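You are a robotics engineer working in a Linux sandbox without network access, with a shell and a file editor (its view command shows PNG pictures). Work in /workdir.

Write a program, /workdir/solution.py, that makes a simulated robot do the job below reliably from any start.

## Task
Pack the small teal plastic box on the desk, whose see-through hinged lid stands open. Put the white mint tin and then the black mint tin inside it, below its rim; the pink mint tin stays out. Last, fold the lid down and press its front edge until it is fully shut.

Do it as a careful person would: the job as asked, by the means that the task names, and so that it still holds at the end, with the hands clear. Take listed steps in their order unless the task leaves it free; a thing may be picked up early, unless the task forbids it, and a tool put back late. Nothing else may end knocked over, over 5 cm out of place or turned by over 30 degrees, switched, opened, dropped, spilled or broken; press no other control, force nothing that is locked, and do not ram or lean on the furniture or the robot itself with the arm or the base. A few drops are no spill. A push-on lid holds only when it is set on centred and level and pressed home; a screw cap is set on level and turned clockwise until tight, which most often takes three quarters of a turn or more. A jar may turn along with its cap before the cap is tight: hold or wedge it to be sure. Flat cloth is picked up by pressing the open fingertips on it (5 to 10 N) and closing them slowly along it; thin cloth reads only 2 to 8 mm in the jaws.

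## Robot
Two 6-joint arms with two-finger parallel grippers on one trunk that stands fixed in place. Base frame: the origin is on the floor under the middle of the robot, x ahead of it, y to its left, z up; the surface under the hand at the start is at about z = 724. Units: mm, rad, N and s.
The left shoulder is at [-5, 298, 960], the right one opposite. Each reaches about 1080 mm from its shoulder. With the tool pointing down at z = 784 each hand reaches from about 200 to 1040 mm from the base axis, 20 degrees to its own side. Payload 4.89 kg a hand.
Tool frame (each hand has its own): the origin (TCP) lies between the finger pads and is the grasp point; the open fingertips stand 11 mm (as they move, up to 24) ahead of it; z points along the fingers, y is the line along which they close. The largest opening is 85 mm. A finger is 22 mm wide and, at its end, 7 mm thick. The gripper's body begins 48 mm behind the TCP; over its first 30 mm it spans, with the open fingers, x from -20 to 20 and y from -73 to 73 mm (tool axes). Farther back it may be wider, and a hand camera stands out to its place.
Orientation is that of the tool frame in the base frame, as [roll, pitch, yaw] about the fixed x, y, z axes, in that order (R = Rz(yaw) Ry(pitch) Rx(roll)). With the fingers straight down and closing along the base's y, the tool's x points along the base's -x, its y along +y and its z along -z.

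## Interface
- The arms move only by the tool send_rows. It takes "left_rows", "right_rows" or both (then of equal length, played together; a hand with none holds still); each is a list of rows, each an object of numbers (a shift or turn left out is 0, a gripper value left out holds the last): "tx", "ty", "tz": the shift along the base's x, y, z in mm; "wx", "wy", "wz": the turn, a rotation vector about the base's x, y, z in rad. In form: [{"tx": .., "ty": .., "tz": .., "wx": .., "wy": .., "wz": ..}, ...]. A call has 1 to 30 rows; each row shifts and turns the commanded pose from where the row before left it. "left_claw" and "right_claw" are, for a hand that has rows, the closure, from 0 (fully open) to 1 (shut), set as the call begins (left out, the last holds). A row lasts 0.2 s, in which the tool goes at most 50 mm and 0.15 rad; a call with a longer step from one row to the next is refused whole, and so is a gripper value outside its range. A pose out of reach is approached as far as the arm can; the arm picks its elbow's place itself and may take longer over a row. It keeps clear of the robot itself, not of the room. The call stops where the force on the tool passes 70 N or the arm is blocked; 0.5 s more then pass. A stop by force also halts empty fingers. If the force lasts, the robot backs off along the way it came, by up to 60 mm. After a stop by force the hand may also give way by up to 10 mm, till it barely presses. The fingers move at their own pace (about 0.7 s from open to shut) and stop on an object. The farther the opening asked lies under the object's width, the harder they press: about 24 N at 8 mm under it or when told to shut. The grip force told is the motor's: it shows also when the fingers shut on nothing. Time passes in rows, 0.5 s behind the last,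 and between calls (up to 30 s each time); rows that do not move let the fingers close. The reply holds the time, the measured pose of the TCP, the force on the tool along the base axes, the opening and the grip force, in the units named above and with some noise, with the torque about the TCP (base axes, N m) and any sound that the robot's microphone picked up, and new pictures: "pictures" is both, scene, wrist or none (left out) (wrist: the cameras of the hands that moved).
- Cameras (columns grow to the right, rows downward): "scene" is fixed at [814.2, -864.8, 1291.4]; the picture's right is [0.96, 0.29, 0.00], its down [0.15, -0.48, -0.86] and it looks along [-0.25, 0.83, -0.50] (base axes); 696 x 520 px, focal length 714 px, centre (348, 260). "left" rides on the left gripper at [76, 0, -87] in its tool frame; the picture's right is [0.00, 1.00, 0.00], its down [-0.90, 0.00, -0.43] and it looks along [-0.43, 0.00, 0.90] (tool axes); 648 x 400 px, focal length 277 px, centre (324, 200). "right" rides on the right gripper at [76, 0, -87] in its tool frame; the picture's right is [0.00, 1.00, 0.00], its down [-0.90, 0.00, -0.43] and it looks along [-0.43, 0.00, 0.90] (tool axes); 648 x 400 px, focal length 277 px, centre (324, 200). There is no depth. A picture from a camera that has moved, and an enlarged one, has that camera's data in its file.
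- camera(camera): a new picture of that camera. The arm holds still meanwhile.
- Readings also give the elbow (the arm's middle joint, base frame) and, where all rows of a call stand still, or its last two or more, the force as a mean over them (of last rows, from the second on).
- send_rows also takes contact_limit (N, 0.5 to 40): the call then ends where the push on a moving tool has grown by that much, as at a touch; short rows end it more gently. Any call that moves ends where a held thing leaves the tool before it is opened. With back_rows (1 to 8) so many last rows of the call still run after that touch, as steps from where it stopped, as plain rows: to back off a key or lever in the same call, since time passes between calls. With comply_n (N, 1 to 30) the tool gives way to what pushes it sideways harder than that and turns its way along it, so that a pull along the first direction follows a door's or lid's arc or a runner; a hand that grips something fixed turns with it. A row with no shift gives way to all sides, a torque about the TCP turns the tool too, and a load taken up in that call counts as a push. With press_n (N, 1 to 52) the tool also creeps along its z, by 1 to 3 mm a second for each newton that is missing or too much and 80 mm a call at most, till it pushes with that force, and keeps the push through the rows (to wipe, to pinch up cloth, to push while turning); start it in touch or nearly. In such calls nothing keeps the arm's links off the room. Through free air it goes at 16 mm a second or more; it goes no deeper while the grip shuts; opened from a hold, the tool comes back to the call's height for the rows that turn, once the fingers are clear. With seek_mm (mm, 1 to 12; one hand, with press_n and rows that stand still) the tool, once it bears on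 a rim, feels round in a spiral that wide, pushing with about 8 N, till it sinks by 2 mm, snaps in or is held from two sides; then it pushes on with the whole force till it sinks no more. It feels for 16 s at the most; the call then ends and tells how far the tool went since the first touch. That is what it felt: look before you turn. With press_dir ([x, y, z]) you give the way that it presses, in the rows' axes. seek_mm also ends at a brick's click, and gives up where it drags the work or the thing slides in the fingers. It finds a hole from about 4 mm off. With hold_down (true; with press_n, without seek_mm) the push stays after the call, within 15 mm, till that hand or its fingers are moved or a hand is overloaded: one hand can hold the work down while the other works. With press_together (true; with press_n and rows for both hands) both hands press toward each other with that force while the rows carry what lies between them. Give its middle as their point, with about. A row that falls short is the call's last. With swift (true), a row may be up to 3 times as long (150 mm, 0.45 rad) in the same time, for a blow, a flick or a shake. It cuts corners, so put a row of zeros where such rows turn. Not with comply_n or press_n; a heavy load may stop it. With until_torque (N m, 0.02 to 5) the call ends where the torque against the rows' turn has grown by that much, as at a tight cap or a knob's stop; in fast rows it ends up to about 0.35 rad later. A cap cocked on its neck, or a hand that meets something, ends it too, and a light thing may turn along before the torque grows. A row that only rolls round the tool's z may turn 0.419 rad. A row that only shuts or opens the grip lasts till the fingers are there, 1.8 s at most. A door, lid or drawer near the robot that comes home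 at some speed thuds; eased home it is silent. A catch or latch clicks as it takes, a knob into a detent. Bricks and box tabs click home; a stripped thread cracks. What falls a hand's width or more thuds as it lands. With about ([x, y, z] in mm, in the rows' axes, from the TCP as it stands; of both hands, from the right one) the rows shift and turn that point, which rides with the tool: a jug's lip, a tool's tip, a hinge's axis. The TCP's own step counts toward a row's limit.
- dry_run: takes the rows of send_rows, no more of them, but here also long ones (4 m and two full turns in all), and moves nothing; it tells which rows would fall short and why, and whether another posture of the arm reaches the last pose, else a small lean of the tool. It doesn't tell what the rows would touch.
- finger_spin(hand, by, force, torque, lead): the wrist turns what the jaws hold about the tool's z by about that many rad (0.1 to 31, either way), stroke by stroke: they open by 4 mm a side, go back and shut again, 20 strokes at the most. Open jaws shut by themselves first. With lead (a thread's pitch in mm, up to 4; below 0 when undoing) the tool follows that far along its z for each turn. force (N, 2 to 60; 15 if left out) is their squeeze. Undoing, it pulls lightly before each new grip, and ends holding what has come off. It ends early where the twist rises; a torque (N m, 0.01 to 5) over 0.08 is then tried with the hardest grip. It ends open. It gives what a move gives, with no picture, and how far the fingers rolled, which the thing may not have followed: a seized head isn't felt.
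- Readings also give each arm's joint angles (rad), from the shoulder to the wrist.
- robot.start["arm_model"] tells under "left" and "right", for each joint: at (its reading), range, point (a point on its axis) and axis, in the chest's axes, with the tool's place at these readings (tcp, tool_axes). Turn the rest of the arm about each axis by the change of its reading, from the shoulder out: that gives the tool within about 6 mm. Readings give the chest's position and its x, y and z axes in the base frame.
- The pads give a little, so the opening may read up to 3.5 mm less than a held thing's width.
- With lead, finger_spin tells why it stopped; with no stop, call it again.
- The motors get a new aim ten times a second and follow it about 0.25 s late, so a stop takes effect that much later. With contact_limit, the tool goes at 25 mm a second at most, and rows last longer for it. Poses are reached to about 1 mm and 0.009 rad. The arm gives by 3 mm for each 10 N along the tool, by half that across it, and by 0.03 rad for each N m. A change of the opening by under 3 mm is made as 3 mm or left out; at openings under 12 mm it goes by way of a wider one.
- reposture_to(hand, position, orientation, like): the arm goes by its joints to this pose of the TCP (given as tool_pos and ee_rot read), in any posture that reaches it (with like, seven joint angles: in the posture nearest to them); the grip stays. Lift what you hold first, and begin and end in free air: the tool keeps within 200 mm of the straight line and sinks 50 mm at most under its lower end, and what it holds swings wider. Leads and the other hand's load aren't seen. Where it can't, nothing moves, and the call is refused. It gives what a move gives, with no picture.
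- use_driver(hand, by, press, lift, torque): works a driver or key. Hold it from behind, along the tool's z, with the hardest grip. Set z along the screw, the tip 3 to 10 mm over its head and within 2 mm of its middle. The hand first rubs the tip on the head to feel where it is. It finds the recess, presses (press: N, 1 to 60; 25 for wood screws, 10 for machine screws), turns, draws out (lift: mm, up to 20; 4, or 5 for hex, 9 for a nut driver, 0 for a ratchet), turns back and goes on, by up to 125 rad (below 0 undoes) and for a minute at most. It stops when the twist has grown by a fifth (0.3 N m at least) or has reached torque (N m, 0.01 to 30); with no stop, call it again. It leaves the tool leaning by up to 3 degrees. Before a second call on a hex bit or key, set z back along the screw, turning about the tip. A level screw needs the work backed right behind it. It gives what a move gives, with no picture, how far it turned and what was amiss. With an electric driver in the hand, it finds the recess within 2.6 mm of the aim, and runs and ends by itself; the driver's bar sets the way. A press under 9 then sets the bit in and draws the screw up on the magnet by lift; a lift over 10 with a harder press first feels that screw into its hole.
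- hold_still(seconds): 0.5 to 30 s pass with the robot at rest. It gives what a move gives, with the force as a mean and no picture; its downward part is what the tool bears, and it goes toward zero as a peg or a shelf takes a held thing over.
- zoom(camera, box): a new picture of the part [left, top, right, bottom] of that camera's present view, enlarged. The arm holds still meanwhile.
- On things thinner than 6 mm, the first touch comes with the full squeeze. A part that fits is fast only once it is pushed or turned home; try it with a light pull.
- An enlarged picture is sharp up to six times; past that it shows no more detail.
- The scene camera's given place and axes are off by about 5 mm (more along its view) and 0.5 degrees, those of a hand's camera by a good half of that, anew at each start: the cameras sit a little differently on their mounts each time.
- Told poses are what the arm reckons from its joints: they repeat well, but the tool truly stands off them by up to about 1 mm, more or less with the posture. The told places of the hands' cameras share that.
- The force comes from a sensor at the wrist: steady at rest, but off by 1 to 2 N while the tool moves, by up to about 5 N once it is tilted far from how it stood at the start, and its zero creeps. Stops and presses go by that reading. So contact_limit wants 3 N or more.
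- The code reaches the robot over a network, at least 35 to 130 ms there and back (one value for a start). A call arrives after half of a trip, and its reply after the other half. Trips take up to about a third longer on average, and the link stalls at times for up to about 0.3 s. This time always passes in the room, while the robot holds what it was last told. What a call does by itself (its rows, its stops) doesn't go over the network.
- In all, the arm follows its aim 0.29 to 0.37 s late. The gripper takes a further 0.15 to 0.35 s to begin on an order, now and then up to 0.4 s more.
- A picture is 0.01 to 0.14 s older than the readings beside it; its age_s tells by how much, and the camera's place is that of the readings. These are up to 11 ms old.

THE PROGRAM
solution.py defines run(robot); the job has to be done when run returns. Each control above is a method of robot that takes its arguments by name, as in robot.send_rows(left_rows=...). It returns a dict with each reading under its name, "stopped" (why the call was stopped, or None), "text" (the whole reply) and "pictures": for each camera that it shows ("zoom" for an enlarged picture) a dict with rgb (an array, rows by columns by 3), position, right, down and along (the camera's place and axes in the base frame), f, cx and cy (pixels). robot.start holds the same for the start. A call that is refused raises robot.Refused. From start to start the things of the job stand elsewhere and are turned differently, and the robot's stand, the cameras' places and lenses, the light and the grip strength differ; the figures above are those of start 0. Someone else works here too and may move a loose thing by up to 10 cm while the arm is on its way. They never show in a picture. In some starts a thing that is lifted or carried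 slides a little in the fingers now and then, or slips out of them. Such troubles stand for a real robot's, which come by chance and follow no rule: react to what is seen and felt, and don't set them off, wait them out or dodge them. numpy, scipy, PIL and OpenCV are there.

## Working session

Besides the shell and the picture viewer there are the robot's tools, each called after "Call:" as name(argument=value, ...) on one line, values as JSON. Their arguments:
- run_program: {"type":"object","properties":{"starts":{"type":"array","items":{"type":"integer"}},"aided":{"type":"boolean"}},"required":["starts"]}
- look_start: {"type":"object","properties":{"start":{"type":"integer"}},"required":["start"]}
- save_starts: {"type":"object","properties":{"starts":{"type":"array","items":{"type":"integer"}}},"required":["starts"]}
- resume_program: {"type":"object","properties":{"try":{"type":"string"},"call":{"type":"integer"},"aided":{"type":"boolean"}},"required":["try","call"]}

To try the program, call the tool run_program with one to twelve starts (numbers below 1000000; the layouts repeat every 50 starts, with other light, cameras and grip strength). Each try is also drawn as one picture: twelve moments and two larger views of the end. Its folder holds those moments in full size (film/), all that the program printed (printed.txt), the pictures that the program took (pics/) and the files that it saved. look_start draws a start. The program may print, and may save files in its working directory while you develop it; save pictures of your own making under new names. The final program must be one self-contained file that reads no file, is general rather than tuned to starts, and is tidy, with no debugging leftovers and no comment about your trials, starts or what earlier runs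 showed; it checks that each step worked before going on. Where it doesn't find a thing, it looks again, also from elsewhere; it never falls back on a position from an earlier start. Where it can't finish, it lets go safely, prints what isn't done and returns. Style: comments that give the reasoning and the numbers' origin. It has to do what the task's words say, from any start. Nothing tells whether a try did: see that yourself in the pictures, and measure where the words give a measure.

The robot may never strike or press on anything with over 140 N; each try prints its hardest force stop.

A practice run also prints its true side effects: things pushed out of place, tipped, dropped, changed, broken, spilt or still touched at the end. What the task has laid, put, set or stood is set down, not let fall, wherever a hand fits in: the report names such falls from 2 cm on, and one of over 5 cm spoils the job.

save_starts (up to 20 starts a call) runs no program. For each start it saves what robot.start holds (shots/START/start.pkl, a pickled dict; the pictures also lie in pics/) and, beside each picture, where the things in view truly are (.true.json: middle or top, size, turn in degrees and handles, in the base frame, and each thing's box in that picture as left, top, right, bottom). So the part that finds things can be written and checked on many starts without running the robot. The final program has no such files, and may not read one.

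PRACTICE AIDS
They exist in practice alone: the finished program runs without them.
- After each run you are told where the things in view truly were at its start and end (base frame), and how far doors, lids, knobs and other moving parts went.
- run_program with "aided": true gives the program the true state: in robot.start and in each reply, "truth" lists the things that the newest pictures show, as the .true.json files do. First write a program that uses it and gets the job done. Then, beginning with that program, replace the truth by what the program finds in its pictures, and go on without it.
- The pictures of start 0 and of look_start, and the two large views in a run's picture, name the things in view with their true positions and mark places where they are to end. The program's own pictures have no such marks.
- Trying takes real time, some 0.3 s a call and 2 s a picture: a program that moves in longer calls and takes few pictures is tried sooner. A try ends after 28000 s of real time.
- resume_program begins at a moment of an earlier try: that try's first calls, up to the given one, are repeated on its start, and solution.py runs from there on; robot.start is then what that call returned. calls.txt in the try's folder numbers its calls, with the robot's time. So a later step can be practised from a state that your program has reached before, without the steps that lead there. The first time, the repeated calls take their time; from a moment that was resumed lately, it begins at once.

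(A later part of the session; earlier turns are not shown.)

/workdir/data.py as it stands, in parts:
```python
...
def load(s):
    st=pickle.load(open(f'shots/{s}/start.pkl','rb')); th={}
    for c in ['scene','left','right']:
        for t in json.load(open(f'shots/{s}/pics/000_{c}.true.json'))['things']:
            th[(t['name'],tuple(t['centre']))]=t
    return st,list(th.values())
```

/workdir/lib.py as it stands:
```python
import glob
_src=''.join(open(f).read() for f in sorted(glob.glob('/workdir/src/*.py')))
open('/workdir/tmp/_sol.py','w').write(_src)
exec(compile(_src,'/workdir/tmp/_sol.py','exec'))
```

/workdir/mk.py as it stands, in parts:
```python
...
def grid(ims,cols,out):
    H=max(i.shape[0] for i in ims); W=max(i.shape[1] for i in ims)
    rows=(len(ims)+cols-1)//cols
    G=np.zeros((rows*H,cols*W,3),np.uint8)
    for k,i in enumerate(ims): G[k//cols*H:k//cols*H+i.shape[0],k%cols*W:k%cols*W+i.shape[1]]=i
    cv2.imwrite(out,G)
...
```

```bash
cd /workdir && cat explib.py data.py t3.py mk.py && cat solution.py
```

```text
import numpy as np, pickle, time
from scipy.spatial.transform import Rotation as Rot
def Rdown(a):
    # tool x (camera side) points along heading a
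    c,s=np.cos(a),np.sin(a)
    return np.array([[c,s,0],[s,-c,0],[0,0,-1.]])
class A:
    def __init__(s,robot):
        s.r=robot; s.last=robot.start; s.n=0
    def pose(s,h='right'):
        return np.array(s.last[h+'_tool_pos']),Rot.from_euler('xyz',s.last[h+'_ee_rot']).as_matrix()
    def head(s,h='right'):
        R=s.pose(h)[1]; return np.arctan2(R[1,0],R[0,0])
    def send(s,h,rows,**k):
        s.last=s.r.send_rows(**{h+'_rows':rows},**k)
        L=s.last
        print('  ',h,L['clock'],L[h+'_tool_pos'],L[h+'_ee_rot'],'F',L[h+'_wrist_force'],'T',L[h+'_torque'],'w',L[h+'_gripper_width'],L[h+'_grasp_force'],'j6',L[h+'_joint angles'][-1],L['stopped'],[l[:150] for l in L['text'].split('\n') if not l.startswith(('left','right_','right joints','chest','clock'))])
        return L
    def go(s,p,a=None,h='right',step=40,claw=None,**k):
        p0,R0=s.pose(h)
        d=np.array(p,float)-p0
        w=np.zeros(3)
        if a is not None:
            a0=s.head(h); da=(a-a0+np.pi)%(2*np.pi)-np.pi
            j=s.last[h+'_joint angles']; sg=-1 if h=='right' else 1
            base=np.array([60,-420 if h=='right' else 420])
            az=lambda q:np.arctan2(*(q[:2]-base)[::-1])+sg*np.arcsin(127/np.linalg.norm(q[:2]-base))
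            j6=j[-1]+sg*(da-(az(np.array(p,float))-az(p0)))
            if abs(j6)>np.pi: da-=np.sign(j6)*sg*2*np.pi
            w=np.array([0,0,da])
        n=int(max(1,np.ceil(np.linalg.norm(d)/step),np.ceil(np.linalg.norm(w)/0.145)))
        rows=[dict(zip(['tx','ty','tz','wx','wy','wz'],map(float,np.r_[d,w]/n)))]*n
        if claw is not None: k[h+'_claw']=claw
        for i in range(0,n,30): L=s.send(h,rows[i:i+30],**k)
        return L
    def save(s,name,p):
        pickle.dump(p,open(name+'.pkl','wb'))
    def cam(s,c,name):
        p=s.r.camera(camera=c)['pictures'][c]; s.save(name,p); return p
    def zoom(s,c,pic,P,half,name):
        u,v=proj(pic,P); H,W=pic['rgb'].shape[:2]
        hv=half*H/W
        b=[int(np.clip(u-half,0,W-2*half)),int(np.clip(v-hv,0,H-2*hv))]; b+= [b[0]+int(2*half),b[1]+int(2*hv)]
        L=s.r.zoom(camera=c,box=b); p=L['pictures']['zoom']; s.save(name,p); print(name,b,p['rgb'].shape,p['f'],p['cx'],p['cy']); return p
def proj(p,P):
    d=np.asarray(P,float)-p['position']; z=d@p['along']
    return p['cx']+p['f']*(d@p['right'])/z,p['cy']+p['f']*(d@p['down'])/z
def things(st):
    t=st['truth']
    return t
import json,pickle,numpy as np
def load(s):
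    st=pickle.load(open(f'shots/{s}/start.pkl','rb')); th={}
    for c in ['scene','left','right']:
        for t in json.load(open(f'shots/{s}/pics/000_{c}.true.json'))['things']:
            th[(t['name'],tuple(t['centre']))]=t
    return st,list(th.values())
from lib import *; from data import load; import time,collections
cnt=collections.Counter(); errs=[]; t0=time.time()
for s in range(40):
    st,th=load(s)
    tins=[t for t in th if t['name']=='mint tin']
    got=collections.defaultdict(list)
    for c in ['scene','left','right']:
        v=View(st['pictures'][c]); f=find_tins(v,(520,960,-480,380))
        for k,p in f.items():
            t=min(tins,key=lambda t:np.hypot(*(p[:2]-t['centre'][:2])))
            e=p[:2]-t['centre'][:2]
            if np.hypot(*e)>35: print('false',s,c,k,p.round(1)); cnt['false']+=1; continue
            got[tuple(t['centre'])].append(k); cnt[c,k]+=1
            errs.append((c!='scene',*e,np.degrees(wrap(p[2]-np.radians(t['yaw']+90)))))
    if len(got)<len(tins) or any(len(set(g))>1 for g in got.values()): print(s,dict(got))
print(cnt,(time.time()-t0)/120); e=np.array(errs); print(e[e[:,0]==1].mean(0),e[e[:,0]==1].std(0),abs(e[e[:,0]==1]).max(0))
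import pickle,sys,numpy as np,cv2
def load(n):
    if n.endswith('.pkl'): return pickle.load(open(n,'rb'))['rgb'][:,:,::-1]
    return cv2.imread(n)
def grid(ims,cols,out):
    H=max(i.shape[0] for i in ims); W=max(i.shape[1] for i in ims)
    rows=(len(ims)+cols-1)//cols
    G=np.zeros((rows*H,cols*W,3),np.uint8)
    for k,i in enumerate(ims): G[k//cols*H:k//cols*H+i.shape[0],k%cols*W:k%cols*W+i.shape[1]]=i
    cv2.imwrite(out,G)
if __name__=='__main__':
    grid([load(n) for n in sys.argv[3:]],int(sys.argv[2]),sys.argv[1])
import numpy as np, pickle, time
from scipy.spatial.transform import Rotation as Rot
def Rdown(a):
    # tool x (camera side) points along heading a
    c,s=np.cos(a),np.sin(a)
    return np.array([[c,s,0],[s,-c,0],[0,0,-1.]])
class A:
    def __init__(s,robot):
        s.r=robot; s.last=robot.start; s.n=0
    def pose(s,h='right'):
        return np.array(s.last[h+'_tool_pos']),Rot.from_euler('xyz',s.last[h+'_ee_rot']).as_matrix()
    def head(s,h='right'):
        R=s.pose(h)[1]; return np.arctan2(R[1,0],R[0,0])
    def send(s,h,rows,**k):
        s.last=s.r.send_rows(**{h+'_rows':rows},**k)
        L=s.last
        LOG('  ',h,L['clock'],L[h+'_tool_pos'],L[h+'_ee_rot'],'F',L[h+'_wrist_force'],'T',L[h+'_torque'],'w',L[h+'_gripper_width'],L[h+'_grasp_force'],'j6',L[h+'_joint angles'][-1],L['stopped'],[l[:150] for l in L['text'].split('\n') if not l.startswith(('left','right_','right joints','chest','clock'))])
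        return L
    def go(s,p,a=None,h='right',step=40,claw=None,**k):
        p0,R0=s.pose(h)
        d=np.array(p,float)-p0
        w=np.zeros(3)
        if a is not None:
            a0=s.head(h); da=(a-a0+np.pi)%(2*np.pi)-np.pi
            j=s.last[h+'_joint angles']; sg=-1 if h=='right' else 1
            base=np.array([60,-420 if h=='right' else 420])
            az=lambda q:np.arctan2(*(q[:2]-base)[::-1])+sg*np.arcsin(127/np.linalg.norm(q[:2]-base))
            j6=j[-1]+sg*(da-(az(np.array(p,float))-az(p0)))
            if abs(j6)>np.pi: da-=np.sign(j6)*sg*2*np.pi
            w=np.array([0,0,da])
        n=int(max(1,np.ceil(np.linalg.norm(d)/step),np.ceil(np.linalg.norm(w)/0.145)))
        rows=[dict(zip(['tx','ty','tz','wx','wy','wz'],map(float,np.r_[d,w]/n)))]*n
        if claw is not None: k[h+'_claw']=claw
        for i in range(0,n,30): L=s.send(h,rows[i:i+30],**k)
        return L
    def save(s,name,p):
        pickle.dump(p,open(name+'.pkl','wb'))
    def cam(s,c,name):
        p=s.r.camera(camera=c)['pictures'][c]; s.save(name,p); return p
    def zoom(s,c,pic,P,half,name):
        u,v=proj(pic,P); H,W=pic['rgb'].shape[:2]
        hv=half*H/W
        b=[int(np.clip(u-half,0,W-2*half)),int(np.clip(v-hv,0,H-2*hv))]; b+= [b[0]+int(2*half),b[1]+int(2*hv)]
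        L=s.r.zoom(camera=c,box=b); p=L['pictures']['zoom']; s.save(name,p); print(name,b,p['rgb'].shape,p['f'],p['cx'],p['cy']); return p
def proj(p,P):
    d=np.asarray(P,float)-p['position']; z=d@p['along']
    return p['cx']+p['f']*(d@p['right'])/z,p['cy']+p['f']*(d@p['down'])/z
def things(st):
    t=st['truth']
    return t
_f=open('log.txt','w')
def LOG(*a): print(*a,file=_f,flush=True)
def run(robot):
    a=A(robot); rec=[]; T={}
    def look(tag,c='right'):
        L=robot.camera(camera=c); p=L['pictures'][c]
        rec.append(dict(tag=tag,pic=p,truth=L['truth'],read={k:v for k,v in L.items() if k.startswith(('left_','right_'))}))
        pickle.dump(rec,open('rec.pkl','wb'))
        LOG(tag,[(t['name'][-3:],t['centre'],t.get('yaw'),t.get('tilt'),t.get('now')) for t in L['truth'] if 'buttons' in t['name'] or 'mint' in t['name']])
        return L
    u=lambda h:np.array([np.cos(h),np.sin(h),0]); ez=np.array([0,0,1.])
    a.go([420,450,1050],h='left')
    seen={}
    def note(L):
        for t in L['truth']:
            if t['name']=='buttons box': T['box']=t
        for t in L['truth']:
            if t['name']!='mint tin': continue
            y=np.radians(t['yaw']); p=L['pictures']['right']; cols=[]
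            for sx in (-1,1):
                q=np.array(t['centre'])+7*ez+sx*18*u(y); uu,vv=proj(p,q)
                if 0<uu<647 and 0<vv<240: cols.append(p['rgb'][int(vv),int(uu)].astype(float))
            if len(cols)==2:
                c=np.mean(cols,0); m=np.median(p['rgb'][:240].reshape(-1,3),0)
                k='black' if c.sum()<.6*m.sum() else 'pink' if c[0]>1.35*c[1] else 'white'
                T[k]=t
    for i,(x,y,h) in enumerate([(760,-250,-np.pi/2),(680,-330,np.pi),(680,100,np.pi),(760,0,np.pi/2)]):
        a.go([x,y,950],h); note(look(f'survey{i}'))
    for n,k in enumerate(('white','black')):
        for it in range(3):
            t=T[k]; c=np.array([*t['centre'][:2],0]); h=np.radians(t['yaw'])
            if np.cos(h-np.radians(200))<0: h+=np.pi
            a.go(c+940*ez,h,claw=0)
            a.go(c+770*ez,h)
            note(look('hover'))
            if np.allclose(T[k]['centre'],t['centre'],atol=2): break
            a.go(a.pose()[0]+150*ez); note(look('hover'))
        a.go(c+742*ez,h,step=4,contact_limit=5)
        a.send('right',[{}]*4,right_claw=1-58/85)
        look('gripped')
        a.go(c+790*ez,step=15); look('lifted')
        for m in range(6):
            if a.last['right_gripper_width']<62: break
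            a.go(c+790*ez+[50,(-1)**m*60,0],h+.3*(-1)**m,step=25); look('carry')
        if a.last['right_gripper_width']>62:
            a.go(c+790*ez,h); a.go(c+740*ez,h,step=4,contact_limit=4)
        a.send('right',[{}]*4,right_claw=0); look('down')
        a.go(a.pose()[0]+150*ez); look('down')
```

```bash
cd /workdir && cat > t5.py <<'E'
import pickle,sys; from mk import grid
ims=[]
for s in [2,5,21]:
    rec=pickle.load(open(f'runs/006_start{s}/rec.pkl','rb'))
    print(s,[r['tag'] for r in rec])
    ims+=[r['pic']['rgb'][:,:,::-1] for r in rec if r['tag'].startswith('survey')]
grid(ims,3,'tmp/a.png')
print(rec[0]['truth']); print({k:v for k,v in rec[0]['pic'].items() if k!='rgb'})
E
python3 t5.py; nproc; cat runs/006_start2/calls.txt | head -20
```

```text
2 ['survey0', 'survey1', 'survey2', 'survey3', 'hover', 'gripped', 'lifted', 'over', 'rim', 'placed', 'hover', 'gripped', 'lifted', 'over', 'rim', 'placed']
5 ['survey0', 'survey1', 'survey2', 'survey3', 'hover', 'hover', 'gripped', 'lifted', 'over', 'rim', 'placed', 'hover', 'gripped', 'lifted', 'over', 'rim', 'placed']
21 ['survey0', 'survey1', 'survey2', 'survey3', 'hover', 'gripped', 'lifted', 'over', 'rim', 'placed', 'hover', 'gripped', 'lifted', 'over', 'rim', 'placed']
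[{'name': 'mint tin', 'centre': [664.0, 138.0, 732.0], 'size': [50.0, 70.0, 14.0], 'yaw': -38.0, 'tilt': 0, 'foot_top_z': [725.0, 739.0]}, {'name': 'buttons box', 'centre': [714.0, -169.0, 745.0], 'size': [110.0, 75.0, 40.0], 'yaw': -135.0, 'tilt': 0, 'foot_top_z': [725.0, 765.0]}, {'name': 'mint tin', 'centre': [635.0, 33.0, 732.0], 'size': [50.0, 70.0, 14.0], 'yaw': 126.0, 'tilt': 0, 'foot_top_z': [725.0, 739.0]}, {'name': 'buttons box lid', 'centre': [746.0, -201.0, 808.0], 'handles': [[751.0, -206.0, 849.0]], 'moves': 'turns', 'axis': [0.71, 0.71, 0.0], 'pivot': [741.0, -195.0, 767.0], 'now': 100.0, 'shut_open': [0.0, 110.0]}, {'name': 'bottle cap', 'centre': [760.0, -400.0, 876.0], 'size': [62.0, 62.0, 30.0], 'yaw': 180.0, 'tilt': 0, 'foot_top_z': [861.0, 891.0]}, {'name': 'drinking bottle', 'centre': [760.0, -400.0, 806.0], 'size': [68.0, 68.0, 163.0], 'yaw': 180.0, 'tilt': 0, 'foot_top_z': [725.0, 888.0]}, {'name': 'computer mouse', 'centre': [930.0, -200.0, 746.0], 'size': [105.0, 62.0, 36.0], 'yaw': -160.0, 'tilt': 0, 'foot_top_z': [728.0, 764.0]}, {'name': 'mouse mat', 'centre': [940.0, -230.0, 726.0], 'size': [200.0, 240.0, 3.0], 'yaw': -176.0, 'tilt': 0, 'foot_top_z': [725.0, 728.0]}, {'name': 'cup lid', 'centre': [660.0, 320.0, 894.0], 'size': [92.0, 92.0, 18.0], 'yaw': 180.0, 'tilt': 0, 'foot_top_z': [885.0, 903.0]}, {'name': 'portable speaker', 'centre': [930.0, -465.0, 754.0], 'size': [190.0, 55.0, 58.0], 'yaw': -175.0, 'tilt': 0, 'foot_top_z': [725.0, 783.0]}, {'name': 'takeaway cup', 'centre': [660.0, 320.0, 805.0], 'size': [86.0, 84.0, 160.0], 'yaw': 180.0, 'tilt': 0, 'foot_top_z': [725.0, 885.0]}, {'name': 'hair clip jaw', 'centre': [751.0, -580.0, 732.0], 'moves': 'turns', 'axis': [0.0, -1.0, 0.0], 'pivot': [748.0, -580.0, 730.0], 'now': -0.0, 'shut_open':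 [0.0, 30.0]}, {'name': 'laptop lid', 'centre': [986.0, 60.0, 859.0], 'handles': [[874.0, 60.0, 859.0]], 'moves': 'turns', 'axis': [0.0, 1.0, 0.0], 'pivot': [1095.0, 60.0, 856.0], 'now': -0.0, 'shut_open': [0.0, 115.0]}, {'name': 'hair clip', 'centre': [750.0, -580.0, 728.0], 'size': [18.0, 12.0, 7.0], 'yaw': 180.0, 'tilt': 0, 'foot_top_z': [725.0, 731.0]}, {'name': 'laptop', 'centre': [987.0, 60.0, 848.0], 'size': [320.0, 220.0, 11.0], 'yaw': -90.0, 'tilt': 0, 'foot_top_z': [843.0, 854.0]}, {'name': 'laptop stand', 'centre': [979.0, 60.0, 789.0], 'size': [240.0, 232.0, 128.0], 'yaw': -90.0, 'tilt': 0, 'foot_top_z': [725.0, 853.0]}]
{'position': array([ 761. , -327.1, 1037.1]), 'right': array([-1.    , -0.005 ,  0.0023]), 'down': array([-0.0035,  0.902 ,  0.4317]), 'along': array([-0.0043,  0.4317, -0.902 ]), 'f': 277.1, 'cx': 324.0, 'cy': 200.0, 'age_s': 0.043}
2
1 2.9 s send_rows
2 5.8 s send_rows
3 5.8 s camera
4 8.7 s send_rows
5 8.7 s camera
6 11.7 s send_rows
7 11.8 s camera
8 14.6 s send_rows
9 14.7 s camera
10 18.8 s send_rows
11 20.1 s send_rows
12 20.1 s camera
13 21.2 s send_rows
14 23.3 s send_rows
15 25.2 s send_rows
16 25.2 s camera
17 26.9 s send_rows
18 27.0 s camera
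19 29.1 s send_rows
20 29.1 s camera
```

View /workdir/tmp/a.png

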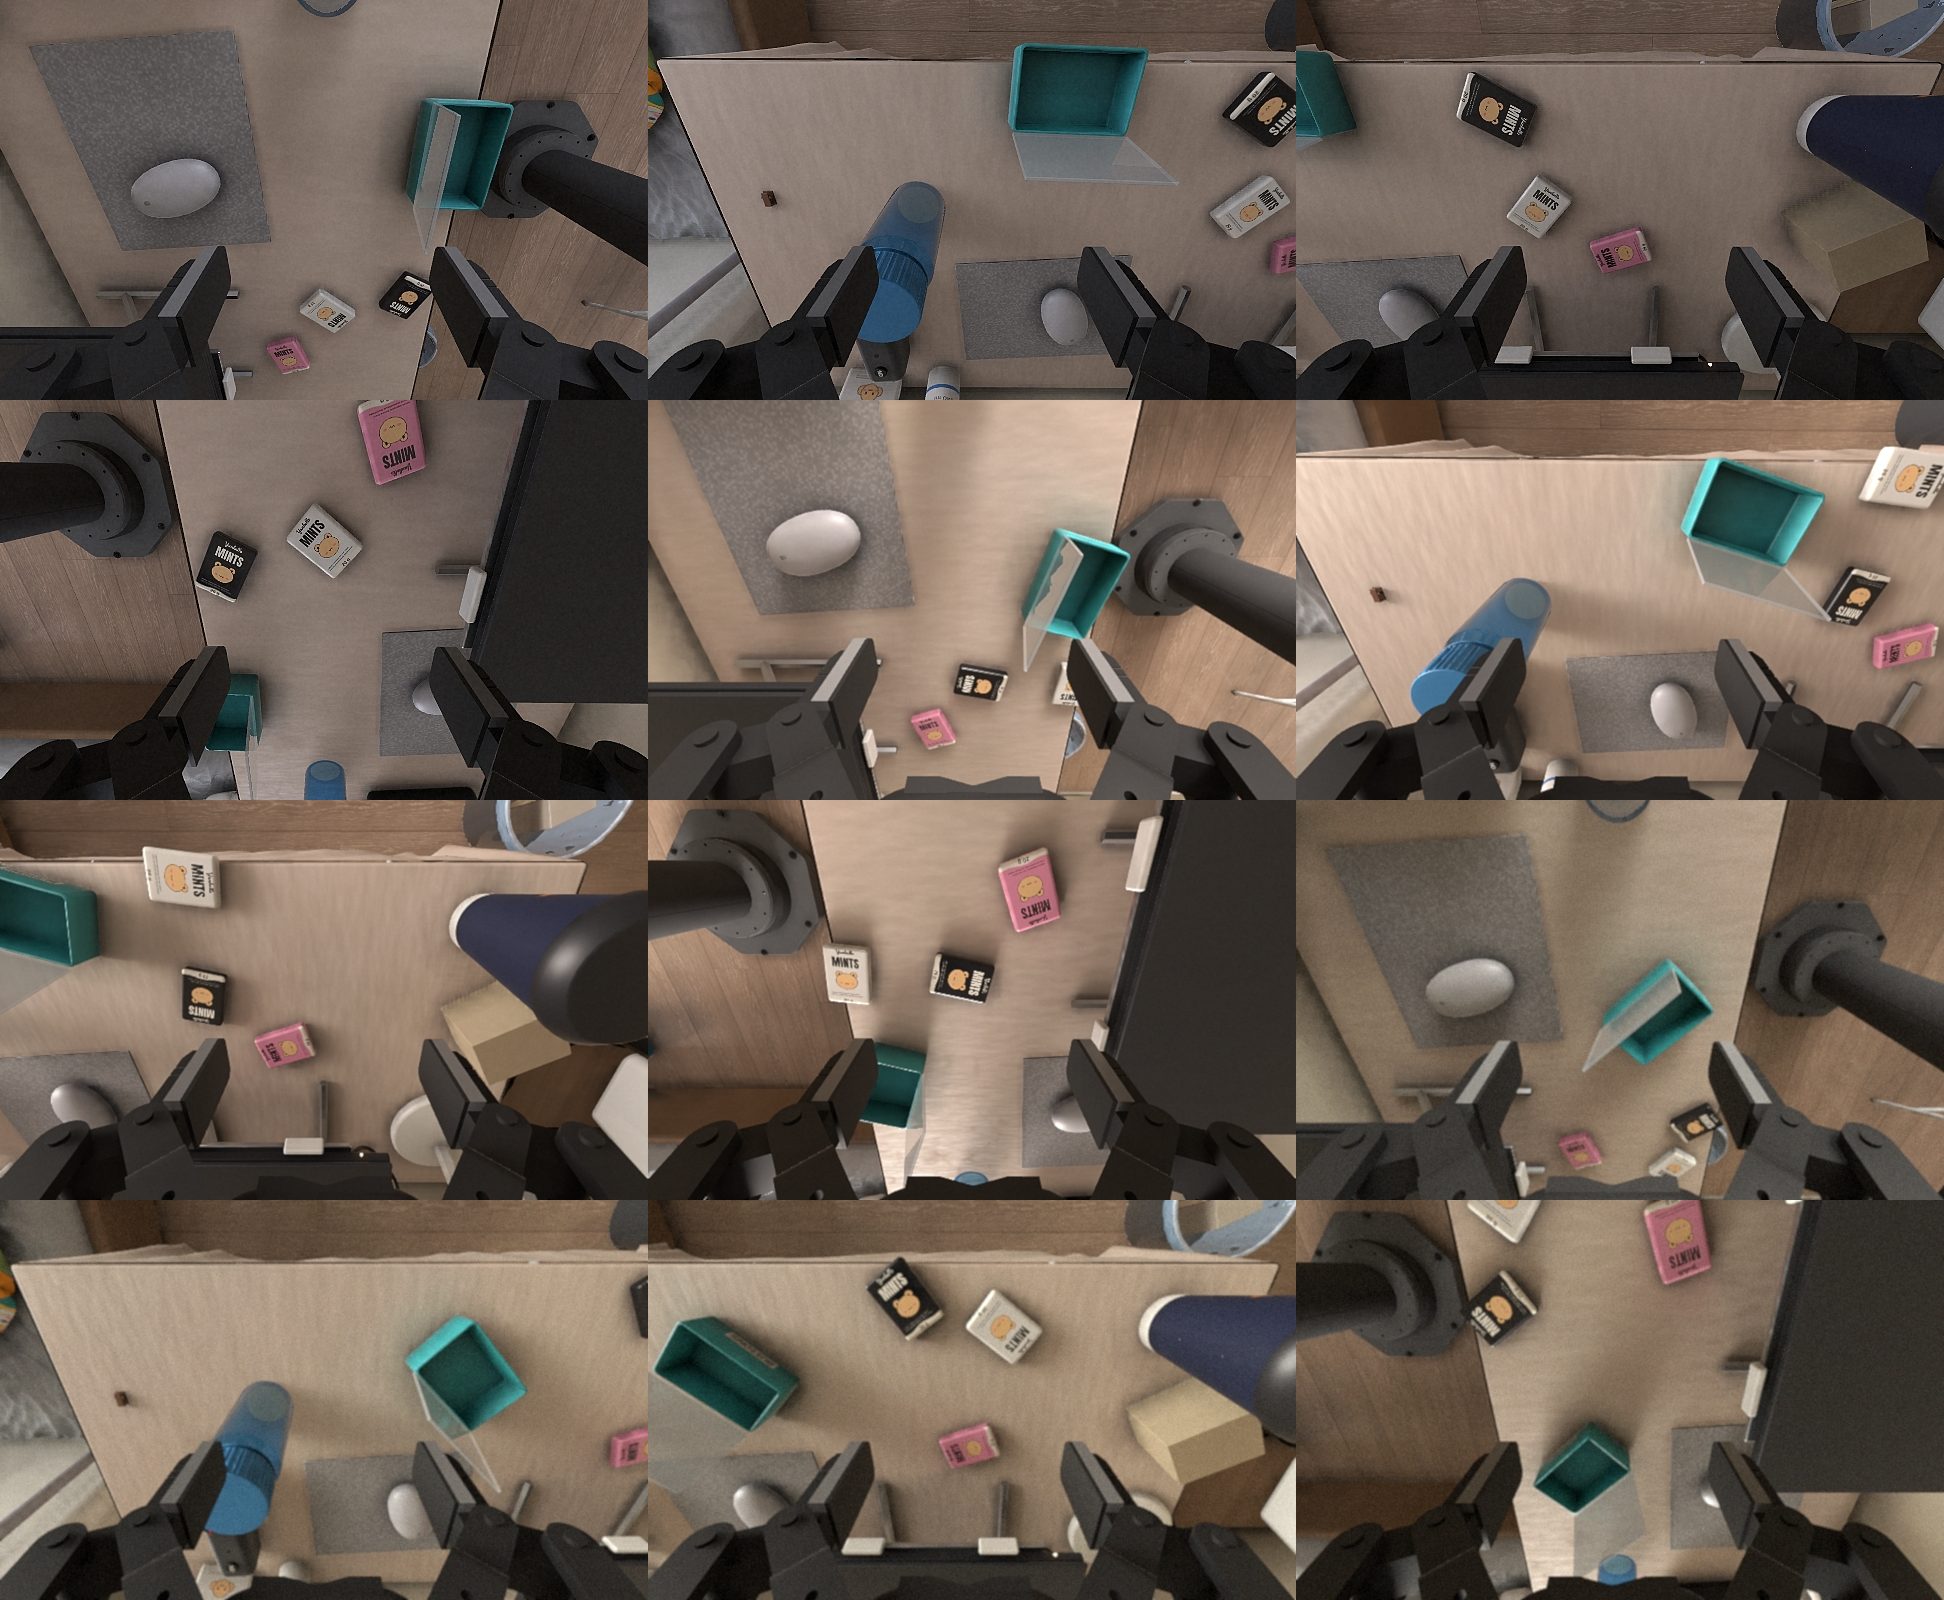

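View /workdir/start0/pics/000_scene.png

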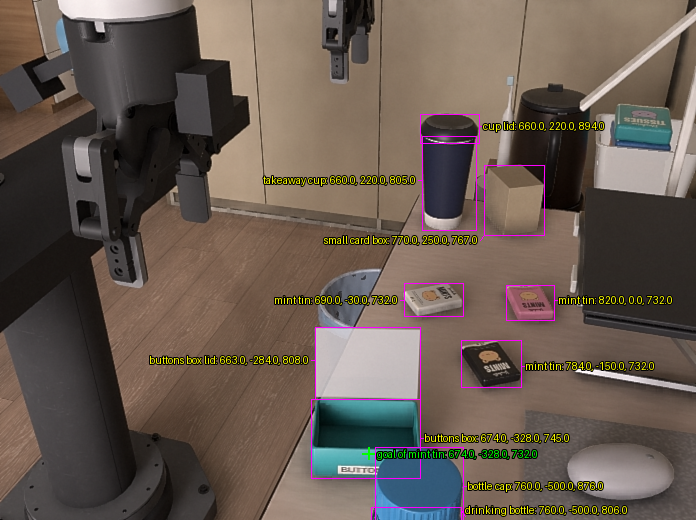

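```bash
cd /workdir && cat > t5.py <<'E'
import pickle,sys,numpy as np,cv2; from mk import grid
ims=[]
for s in [2,5,24]:
    rec=pickle.load(open(f'runs/006_start{s}/rec.pkl','rb'))
    for tag in ['survey0','over','placed']:
        r=[r for r in rec if r['tag']==tag][0]
        im=r['pic']['rgb']; f=cv2.GaussianBlur(im.astype(np.float32),(0,0),1)
        t=(f[...,1]-f[...,0])/(f[...,1]+f[...,0]+10)
        ims+=[im[:,:,::-1],cv2.applyColorMap(np.clip((t+.2)*400,0,255).astype(np.uint8),cv2.COLORMAP_JET)]
grid([cv2.resize(i,None,fx=.75,fy=.75,interpolation=cv2.INTER_AREA) for i in ims],4,'tmp/a.png')
E
python3 t5.py
```

```text
(no output)
```

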